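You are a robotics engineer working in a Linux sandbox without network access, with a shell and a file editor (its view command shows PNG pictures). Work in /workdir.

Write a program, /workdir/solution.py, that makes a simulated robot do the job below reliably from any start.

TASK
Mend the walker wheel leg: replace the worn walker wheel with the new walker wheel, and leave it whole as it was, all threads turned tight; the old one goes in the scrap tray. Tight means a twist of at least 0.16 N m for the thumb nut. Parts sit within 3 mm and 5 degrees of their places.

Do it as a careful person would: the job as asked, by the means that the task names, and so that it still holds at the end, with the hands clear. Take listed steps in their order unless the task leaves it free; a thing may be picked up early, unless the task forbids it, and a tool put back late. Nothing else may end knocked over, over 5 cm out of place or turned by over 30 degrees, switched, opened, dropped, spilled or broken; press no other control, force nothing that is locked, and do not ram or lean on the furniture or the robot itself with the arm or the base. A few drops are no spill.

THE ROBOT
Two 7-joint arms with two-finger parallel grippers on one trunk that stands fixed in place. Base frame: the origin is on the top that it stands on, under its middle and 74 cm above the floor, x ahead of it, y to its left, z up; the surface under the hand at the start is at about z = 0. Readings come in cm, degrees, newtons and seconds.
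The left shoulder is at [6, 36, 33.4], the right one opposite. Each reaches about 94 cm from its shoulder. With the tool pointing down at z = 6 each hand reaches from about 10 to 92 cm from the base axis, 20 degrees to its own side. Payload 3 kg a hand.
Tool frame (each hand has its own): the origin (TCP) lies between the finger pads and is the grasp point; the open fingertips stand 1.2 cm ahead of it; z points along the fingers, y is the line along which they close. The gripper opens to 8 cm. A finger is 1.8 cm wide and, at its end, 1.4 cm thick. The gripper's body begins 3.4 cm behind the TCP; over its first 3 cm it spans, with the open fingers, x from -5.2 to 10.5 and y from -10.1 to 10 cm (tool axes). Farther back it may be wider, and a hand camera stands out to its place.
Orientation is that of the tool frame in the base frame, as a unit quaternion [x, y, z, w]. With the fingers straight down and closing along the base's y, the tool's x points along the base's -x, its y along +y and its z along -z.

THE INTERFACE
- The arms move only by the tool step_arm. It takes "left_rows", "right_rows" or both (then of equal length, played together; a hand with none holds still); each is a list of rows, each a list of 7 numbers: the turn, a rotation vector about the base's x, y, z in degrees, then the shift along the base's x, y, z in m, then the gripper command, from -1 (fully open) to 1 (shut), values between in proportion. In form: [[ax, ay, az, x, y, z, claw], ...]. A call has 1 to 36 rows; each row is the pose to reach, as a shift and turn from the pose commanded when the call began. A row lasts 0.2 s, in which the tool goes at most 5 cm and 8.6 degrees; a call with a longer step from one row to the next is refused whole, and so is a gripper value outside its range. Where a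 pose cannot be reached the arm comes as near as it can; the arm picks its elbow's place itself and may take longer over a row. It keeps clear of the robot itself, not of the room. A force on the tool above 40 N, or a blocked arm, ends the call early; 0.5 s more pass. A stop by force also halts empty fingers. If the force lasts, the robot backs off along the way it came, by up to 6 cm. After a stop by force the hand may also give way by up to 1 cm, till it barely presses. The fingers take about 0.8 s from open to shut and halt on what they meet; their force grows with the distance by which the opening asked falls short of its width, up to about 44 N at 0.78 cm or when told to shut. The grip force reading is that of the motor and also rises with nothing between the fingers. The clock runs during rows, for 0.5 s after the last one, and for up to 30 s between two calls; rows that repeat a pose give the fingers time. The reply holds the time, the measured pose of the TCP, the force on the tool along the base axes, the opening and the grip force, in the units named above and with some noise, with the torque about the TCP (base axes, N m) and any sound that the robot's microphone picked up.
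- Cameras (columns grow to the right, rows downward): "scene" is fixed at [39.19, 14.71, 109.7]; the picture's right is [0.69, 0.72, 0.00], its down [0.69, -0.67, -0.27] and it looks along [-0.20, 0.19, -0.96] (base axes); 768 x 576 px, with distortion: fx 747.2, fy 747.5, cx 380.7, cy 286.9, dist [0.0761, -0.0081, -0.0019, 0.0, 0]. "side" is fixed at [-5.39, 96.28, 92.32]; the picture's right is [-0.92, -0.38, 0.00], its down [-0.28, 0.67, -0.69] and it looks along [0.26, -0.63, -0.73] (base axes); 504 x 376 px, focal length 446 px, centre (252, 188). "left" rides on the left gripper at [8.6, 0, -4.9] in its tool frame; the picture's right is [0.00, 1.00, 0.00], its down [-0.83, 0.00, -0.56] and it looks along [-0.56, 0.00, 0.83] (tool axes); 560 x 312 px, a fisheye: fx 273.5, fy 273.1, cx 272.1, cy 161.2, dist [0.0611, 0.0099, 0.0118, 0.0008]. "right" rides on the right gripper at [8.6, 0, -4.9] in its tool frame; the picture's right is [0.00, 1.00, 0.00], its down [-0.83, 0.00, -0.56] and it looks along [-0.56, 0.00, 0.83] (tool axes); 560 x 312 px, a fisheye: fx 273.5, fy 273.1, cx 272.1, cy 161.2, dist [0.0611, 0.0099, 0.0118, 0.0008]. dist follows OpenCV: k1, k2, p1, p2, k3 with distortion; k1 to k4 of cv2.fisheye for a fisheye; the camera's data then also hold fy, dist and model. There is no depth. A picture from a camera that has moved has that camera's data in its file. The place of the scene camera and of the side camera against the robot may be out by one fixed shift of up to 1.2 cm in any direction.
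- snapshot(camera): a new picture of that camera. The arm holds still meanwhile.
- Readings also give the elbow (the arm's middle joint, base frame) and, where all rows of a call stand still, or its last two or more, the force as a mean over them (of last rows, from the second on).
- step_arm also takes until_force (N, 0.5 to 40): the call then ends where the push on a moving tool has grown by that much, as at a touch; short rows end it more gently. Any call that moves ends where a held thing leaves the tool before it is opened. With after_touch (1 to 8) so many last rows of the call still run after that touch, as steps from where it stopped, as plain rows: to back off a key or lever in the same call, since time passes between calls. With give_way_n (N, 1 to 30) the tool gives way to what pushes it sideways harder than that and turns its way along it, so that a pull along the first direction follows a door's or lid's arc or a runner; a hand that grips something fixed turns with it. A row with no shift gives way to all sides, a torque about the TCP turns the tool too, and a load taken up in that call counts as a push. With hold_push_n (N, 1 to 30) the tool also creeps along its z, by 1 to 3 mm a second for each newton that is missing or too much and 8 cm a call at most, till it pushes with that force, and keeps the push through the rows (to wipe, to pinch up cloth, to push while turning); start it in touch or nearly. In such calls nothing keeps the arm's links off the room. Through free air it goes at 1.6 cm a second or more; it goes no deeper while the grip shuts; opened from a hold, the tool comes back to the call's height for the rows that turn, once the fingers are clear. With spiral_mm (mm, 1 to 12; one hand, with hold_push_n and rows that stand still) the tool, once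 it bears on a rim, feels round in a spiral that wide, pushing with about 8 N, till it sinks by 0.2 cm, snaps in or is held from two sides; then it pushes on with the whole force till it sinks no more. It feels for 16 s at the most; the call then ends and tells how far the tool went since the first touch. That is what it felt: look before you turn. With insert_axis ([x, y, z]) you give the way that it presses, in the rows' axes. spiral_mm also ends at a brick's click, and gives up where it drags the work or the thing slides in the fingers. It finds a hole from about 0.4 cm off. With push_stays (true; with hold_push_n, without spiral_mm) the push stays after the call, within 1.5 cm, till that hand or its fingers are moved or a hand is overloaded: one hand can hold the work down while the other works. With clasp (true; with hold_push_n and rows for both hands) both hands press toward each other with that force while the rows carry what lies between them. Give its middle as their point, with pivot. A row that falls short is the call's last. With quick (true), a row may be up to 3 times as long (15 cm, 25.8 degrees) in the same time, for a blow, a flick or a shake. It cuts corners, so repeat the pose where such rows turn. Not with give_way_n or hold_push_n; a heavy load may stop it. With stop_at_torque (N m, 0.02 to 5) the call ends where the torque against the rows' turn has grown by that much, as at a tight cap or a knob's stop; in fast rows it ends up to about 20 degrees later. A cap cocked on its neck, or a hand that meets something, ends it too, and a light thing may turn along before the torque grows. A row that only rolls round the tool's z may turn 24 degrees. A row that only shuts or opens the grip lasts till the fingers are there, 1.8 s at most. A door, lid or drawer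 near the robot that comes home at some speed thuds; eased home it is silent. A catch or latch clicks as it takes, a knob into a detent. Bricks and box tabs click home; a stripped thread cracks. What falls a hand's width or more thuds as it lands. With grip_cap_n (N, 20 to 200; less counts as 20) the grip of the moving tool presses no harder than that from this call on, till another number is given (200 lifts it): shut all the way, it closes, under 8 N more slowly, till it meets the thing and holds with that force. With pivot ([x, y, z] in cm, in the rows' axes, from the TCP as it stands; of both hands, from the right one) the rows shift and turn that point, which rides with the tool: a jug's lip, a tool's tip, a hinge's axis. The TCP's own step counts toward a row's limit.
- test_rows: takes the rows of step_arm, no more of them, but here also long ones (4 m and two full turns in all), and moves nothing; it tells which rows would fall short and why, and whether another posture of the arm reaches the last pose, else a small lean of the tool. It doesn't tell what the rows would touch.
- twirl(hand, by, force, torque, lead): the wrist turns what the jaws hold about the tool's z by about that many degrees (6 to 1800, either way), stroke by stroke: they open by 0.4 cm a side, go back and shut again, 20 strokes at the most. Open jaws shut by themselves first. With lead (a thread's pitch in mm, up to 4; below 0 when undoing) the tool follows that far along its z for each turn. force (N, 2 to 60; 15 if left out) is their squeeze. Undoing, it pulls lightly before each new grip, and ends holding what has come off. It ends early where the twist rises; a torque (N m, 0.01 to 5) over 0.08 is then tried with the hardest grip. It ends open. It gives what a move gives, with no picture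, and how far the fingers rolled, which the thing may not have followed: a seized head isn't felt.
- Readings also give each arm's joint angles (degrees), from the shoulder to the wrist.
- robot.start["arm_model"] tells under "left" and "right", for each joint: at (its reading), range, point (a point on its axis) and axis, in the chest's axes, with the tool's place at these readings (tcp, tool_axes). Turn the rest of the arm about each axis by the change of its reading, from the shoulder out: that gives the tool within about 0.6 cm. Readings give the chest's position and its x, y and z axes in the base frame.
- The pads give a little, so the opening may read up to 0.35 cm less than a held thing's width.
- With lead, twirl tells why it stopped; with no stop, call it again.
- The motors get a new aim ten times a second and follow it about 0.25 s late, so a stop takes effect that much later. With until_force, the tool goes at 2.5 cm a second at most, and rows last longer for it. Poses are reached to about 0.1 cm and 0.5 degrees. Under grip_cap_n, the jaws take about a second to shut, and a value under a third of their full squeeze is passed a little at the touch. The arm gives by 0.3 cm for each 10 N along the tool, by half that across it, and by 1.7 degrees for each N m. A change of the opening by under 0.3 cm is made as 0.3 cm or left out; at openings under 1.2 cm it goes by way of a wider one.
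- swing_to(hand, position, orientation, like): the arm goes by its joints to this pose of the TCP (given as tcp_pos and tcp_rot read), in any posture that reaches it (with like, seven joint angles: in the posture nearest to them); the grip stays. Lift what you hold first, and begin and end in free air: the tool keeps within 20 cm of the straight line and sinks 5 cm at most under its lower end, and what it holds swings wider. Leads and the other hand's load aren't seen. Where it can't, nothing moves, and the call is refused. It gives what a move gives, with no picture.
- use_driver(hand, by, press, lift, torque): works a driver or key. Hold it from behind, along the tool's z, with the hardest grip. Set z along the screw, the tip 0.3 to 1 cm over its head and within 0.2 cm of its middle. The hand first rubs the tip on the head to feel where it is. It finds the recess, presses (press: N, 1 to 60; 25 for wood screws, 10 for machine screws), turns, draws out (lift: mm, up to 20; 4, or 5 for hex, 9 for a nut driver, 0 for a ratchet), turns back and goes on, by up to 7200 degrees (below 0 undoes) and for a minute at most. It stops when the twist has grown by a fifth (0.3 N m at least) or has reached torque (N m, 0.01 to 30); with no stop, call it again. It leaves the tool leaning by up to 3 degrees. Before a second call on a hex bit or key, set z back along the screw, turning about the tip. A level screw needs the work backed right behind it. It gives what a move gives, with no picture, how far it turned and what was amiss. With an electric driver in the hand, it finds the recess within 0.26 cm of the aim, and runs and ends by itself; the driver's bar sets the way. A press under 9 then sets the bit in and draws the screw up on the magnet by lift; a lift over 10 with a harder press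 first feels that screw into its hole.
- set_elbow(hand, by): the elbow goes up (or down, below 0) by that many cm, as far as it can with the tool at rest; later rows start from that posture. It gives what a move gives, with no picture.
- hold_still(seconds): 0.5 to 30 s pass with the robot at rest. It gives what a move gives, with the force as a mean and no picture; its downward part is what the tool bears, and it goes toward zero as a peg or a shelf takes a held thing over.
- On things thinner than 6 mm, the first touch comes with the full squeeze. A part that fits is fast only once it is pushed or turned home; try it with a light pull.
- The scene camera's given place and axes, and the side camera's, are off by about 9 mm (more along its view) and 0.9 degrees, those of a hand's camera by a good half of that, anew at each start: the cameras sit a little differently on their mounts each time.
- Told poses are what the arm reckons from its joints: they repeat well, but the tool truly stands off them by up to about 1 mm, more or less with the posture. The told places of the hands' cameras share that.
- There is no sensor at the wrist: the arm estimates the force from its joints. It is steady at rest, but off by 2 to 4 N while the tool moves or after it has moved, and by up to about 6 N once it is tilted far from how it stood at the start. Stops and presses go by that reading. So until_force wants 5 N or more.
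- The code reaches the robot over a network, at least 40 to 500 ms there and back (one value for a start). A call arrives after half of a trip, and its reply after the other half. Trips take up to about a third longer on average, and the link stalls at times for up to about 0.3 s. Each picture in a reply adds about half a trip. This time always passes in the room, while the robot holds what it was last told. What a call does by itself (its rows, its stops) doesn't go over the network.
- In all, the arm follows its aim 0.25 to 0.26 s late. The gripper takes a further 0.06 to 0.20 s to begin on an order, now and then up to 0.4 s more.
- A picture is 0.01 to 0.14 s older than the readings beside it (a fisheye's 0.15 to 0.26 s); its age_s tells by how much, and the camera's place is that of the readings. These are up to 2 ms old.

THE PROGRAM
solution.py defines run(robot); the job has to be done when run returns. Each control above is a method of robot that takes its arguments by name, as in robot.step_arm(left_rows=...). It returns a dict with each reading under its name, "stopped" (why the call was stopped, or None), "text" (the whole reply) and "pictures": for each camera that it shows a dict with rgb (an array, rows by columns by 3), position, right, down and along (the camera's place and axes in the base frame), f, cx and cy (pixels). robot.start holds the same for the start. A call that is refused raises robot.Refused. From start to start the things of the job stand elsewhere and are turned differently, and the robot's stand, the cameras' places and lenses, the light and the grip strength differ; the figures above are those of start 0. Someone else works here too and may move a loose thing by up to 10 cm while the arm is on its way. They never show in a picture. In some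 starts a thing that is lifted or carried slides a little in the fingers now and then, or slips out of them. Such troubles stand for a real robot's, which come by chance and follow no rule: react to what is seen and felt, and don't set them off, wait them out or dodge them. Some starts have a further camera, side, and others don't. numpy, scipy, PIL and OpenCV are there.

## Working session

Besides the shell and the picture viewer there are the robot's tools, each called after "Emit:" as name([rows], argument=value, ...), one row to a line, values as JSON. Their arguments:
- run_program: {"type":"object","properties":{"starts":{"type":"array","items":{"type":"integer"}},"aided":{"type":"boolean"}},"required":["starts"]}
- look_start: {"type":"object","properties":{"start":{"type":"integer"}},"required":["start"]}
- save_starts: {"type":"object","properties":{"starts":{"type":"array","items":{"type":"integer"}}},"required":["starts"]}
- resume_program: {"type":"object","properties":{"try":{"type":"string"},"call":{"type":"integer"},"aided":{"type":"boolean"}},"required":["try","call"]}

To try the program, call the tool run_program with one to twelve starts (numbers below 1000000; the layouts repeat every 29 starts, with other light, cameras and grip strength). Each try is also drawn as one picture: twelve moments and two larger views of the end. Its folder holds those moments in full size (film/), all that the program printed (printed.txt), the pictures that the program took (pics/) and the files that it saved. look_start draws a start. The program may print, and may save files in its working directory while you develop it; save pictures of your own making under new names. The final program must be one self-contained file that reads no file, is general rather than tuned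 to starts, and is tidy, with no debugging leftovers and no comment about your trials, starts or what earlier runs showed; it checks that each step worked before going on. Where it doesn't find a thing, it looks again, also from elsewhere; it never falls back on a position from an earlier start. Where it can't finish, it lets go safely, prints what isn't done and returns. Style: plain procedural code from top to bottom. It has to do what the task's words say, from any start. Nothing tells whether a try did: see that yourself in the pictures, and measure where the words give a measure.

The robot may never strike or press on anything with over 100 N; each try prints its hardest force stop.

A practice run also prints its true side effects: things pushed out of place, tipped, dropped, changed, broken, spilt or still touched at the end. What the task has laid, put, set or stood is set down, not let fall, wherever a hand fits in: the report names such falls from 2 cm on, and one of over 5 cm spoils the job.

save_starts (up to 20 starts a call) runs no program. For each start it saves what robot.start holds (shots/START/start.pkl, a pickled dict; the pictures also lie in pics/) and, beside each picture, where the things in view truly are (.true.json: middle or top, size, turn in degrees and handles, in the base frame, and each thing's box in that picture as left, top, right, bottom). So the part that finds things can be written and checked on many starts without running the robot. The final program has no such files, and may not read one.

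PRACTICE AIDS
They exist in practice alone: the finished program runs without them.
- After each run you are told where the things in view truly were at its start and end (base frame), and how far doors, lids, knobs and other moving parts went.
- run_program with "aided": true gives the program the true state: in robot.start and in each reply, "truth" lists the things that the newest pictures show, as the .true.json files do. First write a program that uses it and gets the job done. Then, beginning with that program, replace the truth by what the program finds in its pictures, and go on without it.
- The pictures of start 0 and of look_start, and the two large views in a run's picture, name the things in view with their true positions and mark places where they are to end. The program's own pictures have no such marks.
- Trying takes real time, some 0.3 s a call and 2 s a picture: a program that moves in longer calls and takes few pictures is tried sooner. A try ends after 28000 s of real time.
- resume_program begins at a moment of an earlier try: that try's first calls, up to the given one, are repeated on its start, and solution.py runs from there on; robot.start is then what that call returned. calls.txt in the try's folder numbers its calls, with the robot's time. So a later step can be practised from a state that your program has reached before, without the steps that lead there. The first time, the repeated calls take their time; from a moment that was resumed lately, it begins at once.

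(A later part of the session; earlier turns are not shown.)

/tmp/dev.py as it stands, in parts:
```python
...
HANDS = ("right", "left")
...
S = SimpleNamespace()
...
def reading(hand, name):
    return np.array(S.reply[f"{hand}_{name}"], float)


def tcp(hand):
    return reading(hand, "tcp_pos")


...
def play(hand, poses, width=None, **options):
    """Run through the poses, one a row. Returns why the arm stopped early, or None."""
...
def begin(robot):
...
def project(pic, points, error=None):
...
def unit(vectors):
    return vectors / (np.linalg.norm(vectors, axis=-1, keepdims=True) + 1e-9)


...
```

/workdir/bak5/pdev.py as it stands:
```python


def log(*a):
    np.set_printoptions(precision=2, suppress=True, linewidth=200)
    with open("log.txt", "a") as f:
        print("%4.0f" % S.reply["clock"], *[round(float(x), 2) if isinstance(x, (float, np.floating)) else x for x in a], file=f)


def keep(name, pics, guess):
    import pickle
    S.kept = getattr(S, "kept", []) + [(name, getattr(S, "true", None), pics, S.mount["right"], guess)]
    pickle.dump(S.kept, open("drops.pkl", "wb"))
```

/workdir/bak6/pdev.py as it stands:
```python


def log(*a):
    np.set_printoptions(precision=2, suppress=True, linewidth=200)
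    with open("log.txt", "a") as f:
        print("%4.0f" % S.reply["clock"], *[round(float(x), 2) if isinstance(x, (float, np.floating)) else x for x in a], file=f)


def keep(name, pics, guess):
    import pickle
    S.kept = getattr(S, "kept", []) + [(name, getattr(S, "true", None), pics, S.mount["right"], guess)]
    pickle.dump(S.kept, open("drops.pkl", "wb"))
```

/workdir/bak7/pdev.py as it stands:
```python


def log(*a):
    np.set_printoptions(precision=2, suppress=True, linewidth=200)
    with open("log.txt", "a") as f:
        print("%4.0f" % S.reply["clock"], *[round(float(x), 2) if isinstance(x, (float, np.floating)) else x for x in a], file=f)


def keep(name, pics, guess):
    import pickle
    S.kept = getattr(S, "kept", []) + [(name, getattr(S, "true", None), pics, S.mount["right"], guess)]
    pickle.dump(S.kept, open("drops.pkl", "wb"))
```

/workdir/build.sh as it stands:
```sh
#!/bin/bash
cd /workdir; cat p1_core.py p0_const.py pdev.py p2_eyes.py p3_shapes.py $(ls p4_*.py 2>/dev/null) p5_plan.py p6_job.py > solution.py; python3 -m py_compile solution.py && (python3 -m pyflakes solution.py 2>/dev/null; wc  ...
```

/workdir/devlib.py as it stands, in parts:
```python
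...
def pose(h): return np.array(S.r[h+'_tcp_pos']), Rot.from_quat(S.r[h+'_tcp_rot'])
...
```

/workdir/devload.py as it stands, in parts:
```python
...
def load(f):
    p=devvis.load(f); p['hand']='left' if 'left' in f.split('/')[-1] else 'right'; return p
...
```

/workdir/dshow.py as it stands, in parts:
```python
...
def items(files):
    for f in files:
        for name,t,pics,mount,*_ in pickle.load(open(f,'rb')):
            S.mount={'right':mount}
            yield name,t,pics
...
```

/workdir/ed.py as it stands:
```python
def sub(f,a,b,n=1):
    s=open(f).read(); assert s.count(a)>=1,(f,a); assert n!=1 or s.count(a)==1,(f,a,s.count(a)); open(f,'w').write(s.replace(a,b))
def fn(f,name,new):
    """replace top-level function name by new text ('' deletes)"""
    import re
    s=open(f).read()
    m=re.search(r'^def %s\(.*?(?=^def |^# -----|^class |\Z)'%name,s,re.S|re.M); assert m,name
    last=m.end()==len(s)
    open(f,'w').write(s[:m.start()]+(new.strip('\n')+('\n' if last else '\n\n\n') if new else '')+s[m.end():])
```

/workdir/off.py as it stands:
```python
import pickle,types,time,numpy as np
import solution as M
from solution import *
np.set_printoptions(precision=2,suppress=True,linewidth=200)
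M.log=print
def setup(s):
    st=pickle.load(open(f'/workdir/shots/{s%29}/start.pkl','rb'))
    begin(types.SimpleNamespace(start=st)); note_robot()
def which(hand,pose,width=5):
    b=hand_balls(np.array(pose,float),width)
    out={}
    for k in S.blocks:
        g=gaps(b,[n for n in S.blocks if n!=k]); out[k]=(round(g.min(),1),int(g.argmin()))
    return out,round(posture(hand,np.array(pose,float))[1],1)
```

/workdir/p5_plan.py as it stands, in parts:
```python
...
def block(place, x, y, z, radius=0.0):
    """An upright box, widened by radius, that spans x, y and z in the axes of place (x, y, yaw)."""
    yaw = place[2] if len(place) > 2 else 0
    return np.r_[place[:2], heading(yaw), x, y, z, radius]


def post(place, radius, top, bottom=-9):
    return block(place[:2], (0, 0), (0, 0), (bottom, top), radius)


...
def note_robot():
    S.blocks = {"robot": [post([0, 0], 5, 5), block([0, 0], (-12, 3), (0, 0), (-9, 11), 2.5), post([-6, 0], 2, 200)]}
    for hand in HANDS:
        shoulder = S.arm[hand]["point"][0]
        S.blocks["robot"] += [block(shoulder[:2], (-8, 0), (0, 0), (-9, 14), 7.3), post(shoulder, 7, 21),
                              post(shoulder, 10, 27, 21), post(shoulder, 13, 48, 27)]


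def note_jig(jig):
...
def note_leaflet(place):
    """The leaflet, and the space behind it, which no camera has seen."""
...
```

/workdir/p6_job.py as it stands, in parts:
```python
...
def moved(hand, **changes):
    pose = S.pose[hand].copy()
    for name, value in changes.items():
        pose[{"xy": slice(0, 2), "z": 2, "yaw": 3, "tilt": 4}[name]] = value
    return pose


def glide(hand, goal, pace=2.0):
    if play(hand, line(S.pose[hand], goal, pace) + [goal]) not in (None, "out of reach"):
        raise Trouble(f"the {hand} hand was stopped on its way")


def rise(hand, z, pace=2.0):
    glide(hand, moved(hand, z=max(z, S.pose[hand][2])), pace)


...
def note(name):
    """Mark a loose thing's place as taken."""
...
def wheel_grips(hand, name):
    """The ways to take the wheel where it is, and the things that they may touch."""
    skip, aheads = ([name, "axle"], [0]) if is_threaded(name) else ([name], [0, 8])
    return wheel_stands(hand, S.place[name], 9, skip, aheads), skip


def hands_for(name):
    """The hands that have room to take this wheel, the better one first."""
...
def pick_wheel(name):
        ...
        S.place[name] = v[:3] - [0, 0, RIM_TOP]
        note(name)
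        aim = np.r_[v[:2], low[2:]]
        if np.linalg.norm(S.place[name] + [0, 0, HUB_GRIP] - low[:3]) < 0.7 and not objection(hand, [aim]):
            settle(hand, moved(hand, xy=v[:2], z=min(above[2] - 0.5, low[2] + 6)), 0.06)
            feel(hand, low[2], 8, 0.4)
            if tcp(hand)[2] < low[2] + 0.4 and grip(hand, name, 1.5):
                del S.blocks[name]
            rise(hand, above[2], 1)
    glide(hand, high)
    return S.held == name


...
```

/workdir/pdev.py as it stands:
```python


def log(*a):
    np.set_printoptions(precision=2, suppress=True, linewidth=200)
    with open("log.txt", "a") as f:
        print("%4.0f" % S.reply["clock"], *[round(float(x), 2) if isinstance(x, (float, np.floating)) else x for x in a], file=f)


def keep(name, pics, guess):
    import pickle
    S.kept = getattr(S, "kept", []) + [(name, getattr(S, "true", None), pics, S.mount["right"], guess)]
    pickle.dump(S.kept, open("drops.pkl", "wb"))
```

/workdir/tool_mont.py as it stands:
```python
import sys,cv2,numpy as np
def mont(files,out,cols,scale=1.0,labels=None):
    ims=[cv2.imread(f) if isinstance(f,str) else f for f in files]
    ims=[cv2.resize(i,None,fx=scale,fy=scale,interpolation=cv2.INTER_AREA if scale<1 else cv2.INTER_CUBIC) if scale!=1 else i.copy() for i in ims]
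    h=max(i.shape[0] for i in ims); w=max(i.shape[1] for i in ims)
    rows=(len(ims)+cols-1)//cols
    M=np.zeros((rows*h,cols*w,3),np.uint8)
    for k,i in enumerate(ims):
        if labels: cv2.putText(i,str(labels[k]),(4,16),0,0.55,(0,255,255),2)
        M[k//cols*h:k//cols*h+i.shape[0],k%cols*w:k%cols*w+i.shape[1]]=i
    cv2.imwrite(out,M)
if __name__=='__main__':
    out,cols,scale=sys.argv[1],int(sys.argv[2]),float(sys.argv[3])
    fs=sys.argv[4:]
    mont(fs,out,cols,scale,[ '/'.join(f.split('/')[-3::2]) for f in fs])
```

View /workdir/m.png

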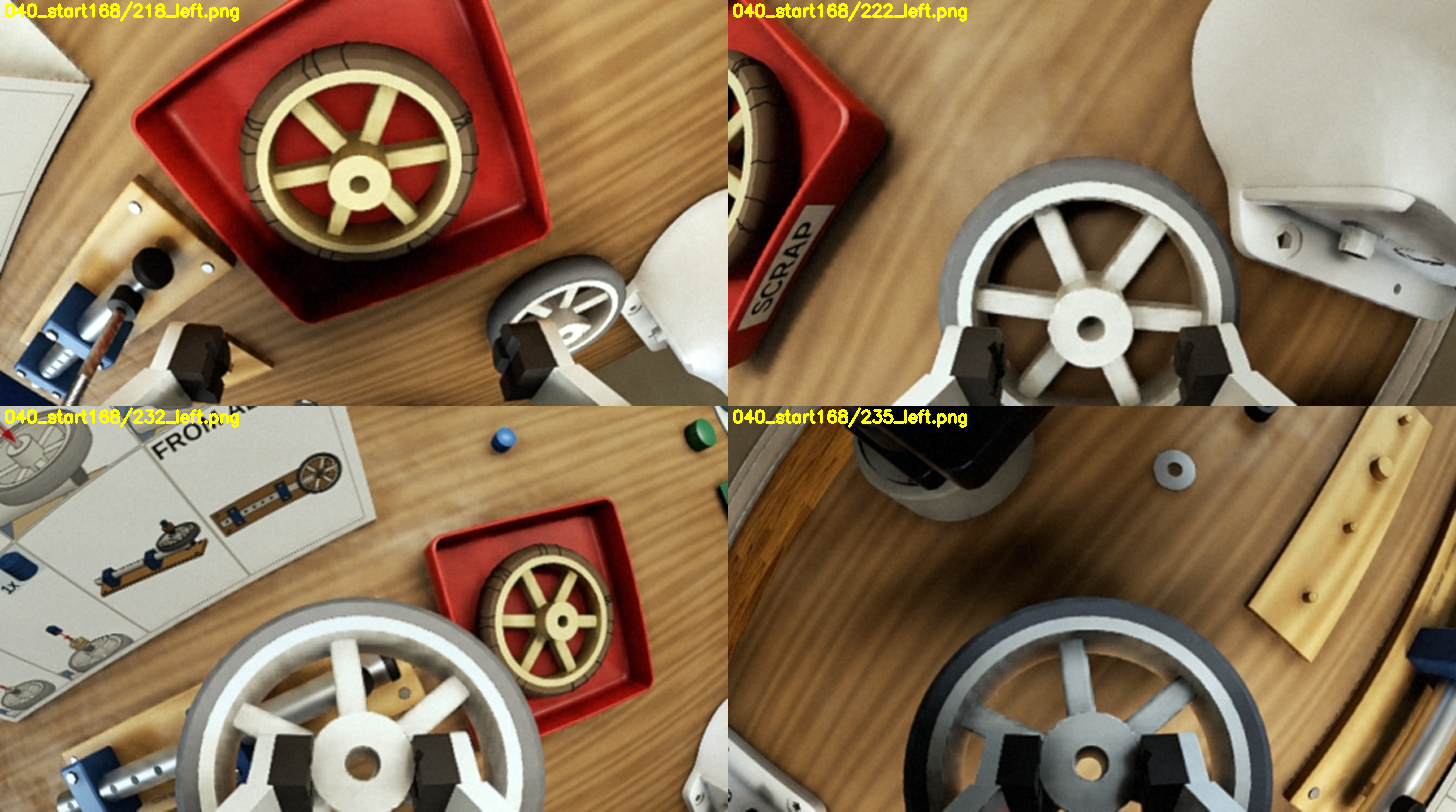

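```bash
cd /workdir && cat > solution.py <<'EOF'
def run(robot):
    for k in ("left_joint angles", "left_tcp_pos", "left_contact_force", "left_wrist_torque"):
        print(k, robot.start[k])
    for cam in ("scene", "side", "left"):
        try:
            robot.snapshot(camera=cam)
        except Exception as e:
            print(e)
EOF
```

```text
(no output)
```

Emit:
resume_program(try="040_start168", call=189)

```text
start 168: the program ran to its end; ended at 387 s after 3 calls; force stops 0; side effects: ww wheel is still touched; picture: runs/041_start168/film.png
truly, at the start (base frame, cm): new walker wheel middle [11.1, -21.2, 1.7], turned -156.0 degrees; spacer bush middle [36.0, -1.0, 10.5], turned -90.0 degrees; axle washer middle [36.0, -1.0, 11.3], turned -90.0 degrees; thumb nut middle [36.0, -1.0, 12.2], turned -90.0 degrees; axle cap middle [36.0, -1.0, 14.1], turned -90.0 degrees; worn walker wheel middle [36.0, -1.0, 8.1], turned -90.0 degrees; scrap top [32.7, -16.6, 0.4], turned -101.0 degrees; wheel leaflet middle [55.4, 13.4, 13.3], turned -89.0 degrees; knurled knob middle [41.0, -46.0, 1.0], turned -90.0 degrees; scrap tray middle [32.7, -16.6, 1.8], turned -101.0 degrees
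truly, at the end (base frame, cm): new walker wheel middle [10.9, -20.8, 4.7], turned -170.0 degrees; spacer bush middle [13.8, 15.1, 0.7], turned -149.0 degrees; axle washer middle [12.0, 7.1, 0.1], turned 33.0 degrees; thumb nut middle [55.8, -16.8, 0.7], turned 57.0 degrees; axle cap middle [47.9, -21.0, 0.9], turned -32.0 degrees; worn walker wheel middle [32.6, -16.6, 2.1], turned -117.0 degrees; scrap top [32.7, -16.6, 0.4], turned -101.0 degrees; scrap tray middle [32.7, -16.6, 1.8], turned -101.0 degrees; alarm lens middle [25.0, -49.5, 1.2], turned -90.0 degrees; window lid middle [33.0, -47.5, 1.2], turned -90.0 degrees; peg board middle [23.5, 15.0, 0.9], turned -90.0 degrees; knurled knob middle [41.0, -46.0, 1.0], turned -90.0 degrees; battery hatch middle [25.5, -58.5, 1.1], turned -90.0 degrees; dispenser battery middle [29.0, -68.0, 0.7], turned -90.0 degrees; dispenser battery middle [24.0, -68.0, 0.7], turned -90.0 degrees; cup wheel middle [41.5, -60.5, 1.5], turned -50.0 degrees
left_joint angles [38.1, 39.0, 44.8, 125.8, -112.7, 33.3, -66.3]
left_tcp_pos [11.14, -21.2, 6.76]
left_contact_force [-0.6, 1.5, -2.0]
left_wrist_torque [-0.07, -0.31, -0.07]
```

Emit:
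resume_program(try="040_start168", call=190)

```text
start 168: the program ran to its end; ended at 389 s after 3 calls; force stops 0; side effects: ww wheel is still touched; picture: runs/042_start168/film.png
truly, at the start (base frame, cm): new walker wheel middle [11.1, -21.2, 1.7], turned -156.0 degrees; spacer bush middle [36.0, -1.0, 10.5], turned -90.0 degrees; axle washer middle [36.0, -1.0, 11.3], turned -90.0 degrees; thumb nut middle [36.0, -1.0, 12.2], turned -90.0 degrees; axle cap middle [36.0, -1.0, 14.1], turned -90.0 degrees; worn walker wheel middle [36.0, -1.0, 8.1], turned -90.0 degrees; scrap top [32.7, -16.6, 0.4], turned -101.0 degrees; wheel leaflet middle [55.4, 13.4, 13.3], turned -89.0 degrees; knurled knob middle [41.0, -46.0, 1.0], turned -90.0 degrees; scrap tray middle [32.7, -16.6, 1.8], turned -101.0 degrees
truly, at the end (base frame, cm): new walker wheel middle [18.9, -20.6, 10.6], turned -170.0 degrees; spacer bush middle [13.8, 15.1, 0.7], turned -149.0 degrees; axle washer middle [12.0, 7.1, 0.1], turned 33.0 degrees; thumb nut middle [55.8, -16.8, 0.7], turned 57.0 degrees; axle cap middle [47.9, -21.0, 0.9], turned -32.0 degrees; worn walker wheel middle [32.6, -16.6, 2.1], turned -117.0 degrees; scrap top [32.7, -16.6, 0.4], turned -101.0 degrees; scrap tray middle [32.7, -16.6, 1.8], turned -101.0 degrees; alarm lens middle [25.0, -49.5, 1.2], turned -90.0 degrees; window lid middle [33.0, -47.5, 1.2], turned -90.0 degrees; knurled knob middle [41.0, -46.0, 1.0], turned -90.0 degrees; peg board middle [23.5, 15.0, 0.9], turned -90.0 degrees; battery hatch middle [25.5, -58.5, 1.1], turned -90.0 degrees; dispenser battery middle [29.0, -68.0, 0.7], turned -90.0 degrees; dispenser battery middle [24.0, -68.0, 0.7], turned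 -90.0 degrees; cup wheel middle [41.5, -60.5, 1.5], turned -50.0 degrees
left_joint angles [28.4, 30.4, 45.3, 126.8, -104.7, 23.7, -78.7]
left_tcp_pos [19.13, -20.94, 12.71]
left_contact_force [-1.0, -0.1, -2.0]
left_wrist_torque [-0.05, -0.22, 0.04]
```

```bash
cd /workdir; cp solution.py probe_look.py; ./build.sh; ls runs/041_start168/pics runs/042_start168/pics | grep png; python3 tool_mont.py m.png 2 1.0 $(ls runs/041_start168/pics/*.png | tail -3)
```

```text
1622 solution.py
229_scene.png
230_side.png
231_left.png
231_scene.png
232_side.png
233_left.png
```

View /workdir/m.png

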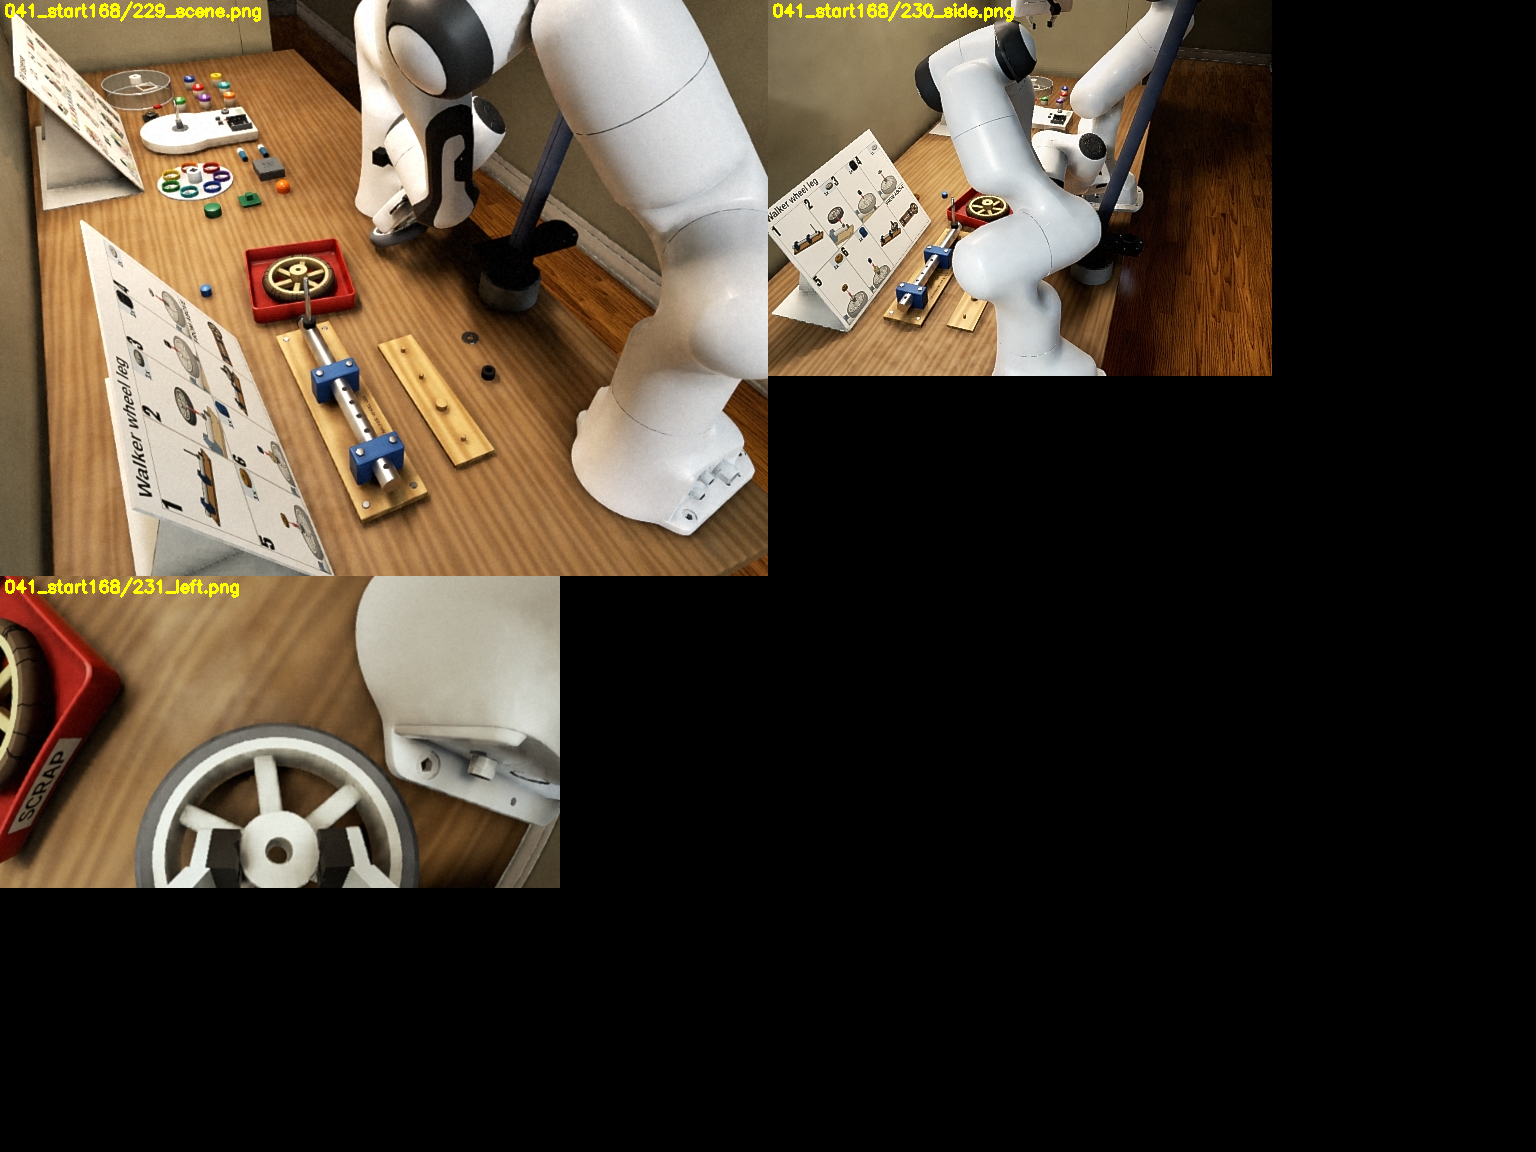

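```bash
cd /workdir && cat >> solution.py <<'EOF'


def state(label):
    r = S.robot.snapshot(camera="left"); t = r.get("truth"); t = t.get("things") if isinstance(t, dict) else t
    print(label, tcp("left"), reading("left", "gripper_width"), reading("left", "contact_force"), reading("left", "wrist_torque"),
          [(x["centre"], x["tilt"], x["yaw"]) for x in t if x["name"].startswith("new")])


def run(robot):
    begin(robot); S.width["left"] = 5
    state("before")
    play("left", [S.pose["left"]] * 2, 0)
    state("gripped")
    for k in range(6):
        glide("left", moved("left", z=S.pose["left"][2] + 0.5))
        state("up")
EOF
```

```text
(no output)
```

Emit:
resume_program(try="040_start168", call=187, aided=true)

```text
start 168: the program ran to its end; ended at 397 s after 15 calls; force stops 0; side effects: ww wheel is still touched; picture: runs/043_start168/film.png
truly, at the start (base frame, cm): new walker wheel middle [11.1, -21.2, 1.7], turned -156.0 degrees; spacer bush middle [36.0, -1.0, 10.5], turned -90.0 degrees; axle washer middle [36.0, -1.0, 11.3], turned -90.0 degrees; thumb nut middle [36.0, -1.0, 12.2], turned -90.0 degrees; axle cap middle [36.0, -1.0, 14.1], turned -90.0 degrees; worn walker wheel middle [36.0, -1.0, 8.1], turned -90.0 degrees; scrap top [32.7, -16.6, 0.4], turned -101.0 degrees; wheel leaflet middle [55.4, 13.4, 13.3], turned -89.0 degrees; knurled knob middle [41.0, -46.0, 1.0], turned -90.0 degrees; scrap tray middle [32.7, -16.6, 1.8], turned -101.0 degrees
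truly, at the end (base frame, cm): new walker wheel middle [11.0, -20.9, 4.6], turned -170.0 degrees; spacer bush middle [13.8, 15.1, 0.7], turned -149.0 degrees; axle washer middle [12.0, 7.1, 0.1], turned 33.0 degrees; thumb nut middle [55.8, -16.8, 0.7], turned 57.0 degrees; axle cap middle [47.9, -21.0, 0.9], turned -32.0 degrees; worn walker wheel middle [32.6, -16.6, 2.1], turned -117.0 degrees; scrap top [32.7, -16.6, 0.4], turned -101.0 degrees; scrap tray middle [32.7, -16.6, 1.8], turned -101.0 degrees; alarm lens middle [25.0, -49.5, 1.2], turned -90.0 degrees; window lid middle [33.0, -47.5, 1.2], turned -90.0 degrees; peg board middle [23.5, 15.0, 0.9], turned -90.0 degrees; knurled knob middle [41.0, -46.0, 1.0], turned -90.0 degrees; battery hatch middle [25.5, -58.5, 1.1], turned -90.0 degrees; dispenser battery middle [29.0, -68.0, 0.7], turned -90.0 degrees; dispenser battery middle [24.0, -68.0, 0.7], turned -90.0 degrees; cup wheel middle [41.5, -60.5, 1.5], turned -50.0 degrees
before [ 11.13 -21.24   3.77] 5.0 [-0.9  0.6 -0.7] [-0.04 -0.33  0.28] [([11.1, -21.2, 1.7], 0, -156.0)]
gripped [ 11.12 -21.22   3.74] 2.94 [-1.   0.2 -0.6] [ 0.03 -0.36  0.28] [([11.1, -21.2, 1.7], 0, -156.0)]
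up [ 11.15 -21.24   4.21] 2.94 [-1.5  0.1 -3. ] [-0.1  -0.38  0.14] [([11.1, -21.2, 2.2], 0, -156.0)]
up [ 11.18 -21.29   4.79] 2.94 [-1.9  0.5 -2.5] [ 0.01 -0.34  0.18] [([11.1, -21.3, 2.7], 0, -156.0)]
up [ 11.18 -21.28   5.09] 2.93 [ 0.2 -0.4 -6.1] [ 0.19 -0.4   0.22] [([11.1, -21.2, 3.0], 3, -157.0)]
up [ 11.19 -21.3    5.73] 2.93 [-0.6  0.1 -4.2] [ 0.2  -0.44  0.14] [([11.1, -21.0, 3.7], 13, -159.0)]
up [ 11.12 -21.22   6.24] 2.75 [-1.1  0.4 -3.1] [ 0.16 -0.28  0.07] [([11.0, -20.9, 4.1], 23, -170.0)]
up [ 11.18 -21.16   6.73] 2.75 [ 0.4  3.2 -4.6] [ 0.24 -0.32 -0.05] [([11.0, -20.9, 4.6], 25, -170.0)]
```

```bash
cd /workdir && ./build.sh && python3 - <<'EOF'
import json,numpy as np,cv2
from off import *
setup(168)
j=json.load(open('runs/040_start168/pics/222_left.json'))
pic=dict(j,hand='left',position=np.array(j['position']),rgb=cv2.imread('runs/040_start168/pics/222_left.png'))
S.mount['left']=np.array([-0.24,-0.01,0.26,0.1,0.17,0.11])
from scipy.optimize import least_squares
for name,px in dict(corner=(390,196),edge=(470,222),rear=(544,246),lip=(396,146),lip2=(520,152)).items():
    print(name,[np.r_[least_squares(lambda p:project(pic,np.r_[p,z])-px,[8,-28]).x,z] for z in (0,1.4,3,5)])
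EOF
sed -n '/^def wheel_stands/,/^def is_threaded/p' p6_job.py
```

```text
1622 solution.py
corner [array([  6.38, -26.38,   0.  ]), array([  7.04, -26.22,   1.4 ]), array([  7.78, -26.05,   3.  ]), array([  8.72, -25.82,   5.  ])]
edge [array([  0.1 , -27.76,   0.  ]), array([  1.33, -27.47,   1.4 ]), array([  2.73, -27.15,   3.  ]), array([  4.49, -26.75,   5.  ])]
rear [array([ -8.28, -29.6 ,   0.  ]), array([ -6.29, -29.15,   1.4 ]), array([ -4.01, -28.63,   3.  ]), array([ -1.15, -27.99,   5.  ])]
lip [array([  7.56, -29.13,   0.  ]), array([  8.1 , -28.72,   1.4 ]), array([  8.73, -28.25,   3.  ]), array([  9.51, -27.67,   5.  ])]
lip2 [array([ -1.57, -34.15,   0.  ]), array([ -0.19, -33.28,   1.4 ]), array([  1.39, -32.29,   3.  ]), array([  3.36, -31.05,   5.  ])]
def wheel_stands(hand, place, lift, skip, aheads=(0,)):
    """The ways to hold a wheel whose underside is at place, each as (high pose, pose above, pose of the grip).

    Close to the robot's own body, the high pose has to lie some way ahead.
    """
    found = []
    for tilt in [S.pose[hand][4]] if S.held else WHEEL_TILTS:
        grips = [np.array([*place[:2], place[2] + HUB_GRIP, yaw, tilt]) for yaw in yaws(hand, place)]
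        options = [pose + [[ahead, 0, lift, 0, 0], [0, 0, 3, 0, 0], [0] * 5] for pose in grips for ahead in aheads]
        found += ranked(hand, options, skip)[:20]
    return found


def is_threaded(name):
```

```bash
cd /workdir && python3 - <<'EOF'
from ed import *
sub('p5_plan.py','''        S.blocks["robot"] += [block(shoulder[:2], (-8, 0), (0, 0), (-9, 14), 7.3), post(shoulder, 7, 21),
                              post(shoulder, 10, 27, 21), post(shoulder, 13, 48, 27)]''',
'''        S.blocks["robot"] += [block(shoulder[:2], (-13, 1), (-8.5, 8.5), (-9, 5), 1.3),
                              block(shoulder[:2], (-8, 0), (0, 0), (-9, 14), 7.3), post(shoulder, 7, 21),
                              post(shoulder, 10, 27, 21), post(shoulder, 13, 48, 27)]''')
sub('p6_job.py','''def wheel_stands(hand''','''def sidestep(place):
    """The shift with which a wheel is lifted from place, so that its tyre cannot catch on the foot of an arm."""
    away = min((place[:2] - S.arm[hand]["point"][0][:2] for hand in HANDS), key=np.linalg.norm)
    return unit(away) * np.clip(2 * (17.5 - np.linalg.norm(away)), 0, 3)


def wheel_stands(hand''')
sub('p6_job.py','''        options = [pose + [[ahead, 0, lift, 0, 0], [0, 0, 3, 0, 0], [0] * 5] for pose in grips for ahead in aheads]
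''','''        options = [pose + [[ahead, 0, lift, 0, 0], [*sidestep(place), 3, 0, 0], [0] * 5]
                   for pose in grips for ahead in aheads]
''')
sub('p6_job.py','''            rise(hand, above[2], 1)
    glide(hand, high)''','''            glide(hand, moved(hand, xy=v[:2] + sidestep(low), z=above[2]), 1)
    glide(hand, high)''')
EOF
./build.sh; sed -n '/^def pick_wheel/,/^def find_wheel/p' p6_job.py; python3 - <<'EOF'
import sys; sys.path.insert(0,'/workdir')
import json,glob
from off import *
for s in (23,6,9,24,19,15,0):
    setup(s); T={}
    for f in glob.glob(f'/workdir/shots/{s}/pics/*.true.json'):
        j=json.load(open(f)); j=j.get('things',j) if isinstance(j,dict) else j
        T.update({t['name']:t for t in j})
    ax=np.array(T['worn walker wheel']['centre'][:2]); S.axle=ax
    note_jig(np.r_[ax,90]); note_leaflet(np.r_[T['wheel leaflet']['centre'][:2],T['wheel leaflet']['yaw']+180])
    tr=T.get('scrap tray') or T['scrap top']
    S.place['tray']=np.r_[tr['centre'][:2],tr['yaw']]; note('tray')
    S.place[NEW]=np.r_[T['new walker wheel']['centre'][:2],0]; note(NEW)
    print(s,S.place[NEW],sidestep(S.place[NEW]),hands_for(NEW),{h:[round(o[2][3]) for o in wheel_grips(h,NEW)[0]][:12] for h in HANDS})
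EOF
```

```text
1630 solution.py
def pick_wheel(name):
    """Take a wheel by its hub and lift it clear; tells whether that worked."""
    for hand in hands_for(name):
        use(hand)
        if hand in S.calibrated or calibrate(hand) or calibrate(hand):
            with suppress(Trouble):
                high, above, low = travel(hand, wheel_grips(hand, name)[0], 5)
                break
    else:
        raise Trouble(f"the {name} lies out of reach")
    if is_threaded(name):
        above = high
    glide(hand, above)
    pic = look(hand)
    at = wheel_in(pic, name, S.place[name], 3, [S.place[name][2]], 0.25)
    v = None if at is None else fit_wheel(pic, at + [0, 0, RIM_TOP], [1, 1, 1, 5, 5])
    log("fit", name, v, hand, high, low)
    del S.blocks[name]
    if v is not None:
        S.place[name] = v[:3] - [0, 0, RIM_TOP]
        note(name)
        aim = np.r_[v[:2], low[2:]]
        if np.linalg.norm(S.place[name] + [0, 0, HUB_GRIP] - low[:3]) < 0.7 and not objection(hand, [aim]):
            settle(hand, moved(hand, xy=v[:2], z=min(above[2] - 0.5, low[2] + 6)), 0.06)
            feel(hand, low[2], 8, 0.4)
            if tcp(hand)[2] < low[2] + 0.4 and grip(hand, name, 1.5):
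                del S.blocks[name]
            glide(hand, moved(hand, xy=v[:2] + sidestep(low), z=above[2]), 1)
    glide(hand, high)
    return S.held == name


def find_wheel(hand, name):
23 [ 11.1 -21.2   0. ] [0.98 2.84] ['left', 'right'] {'right': [16, 26, 66, 76, 36, 56, 46, 86, 116, 106, 96, 126], 'left': [20, 10, -240, -230, 0, 10, -230, -250, -280, -260, -270, 20]}
6 [  8.2 -18.1   0. ] [0. 0.] ['left', 'right'] {'right': [68, 58, 78, 98, 88, 48, 38, 28, 18, 108, 28, 78], 'left': [17, 17, 7, -213, -3, -213, -243, -243, 7, -263, -283, -223]}Traceback (most recent call last):
  File "<stdin>", line 11, in <module>
KeyError: 'scrap top'
```

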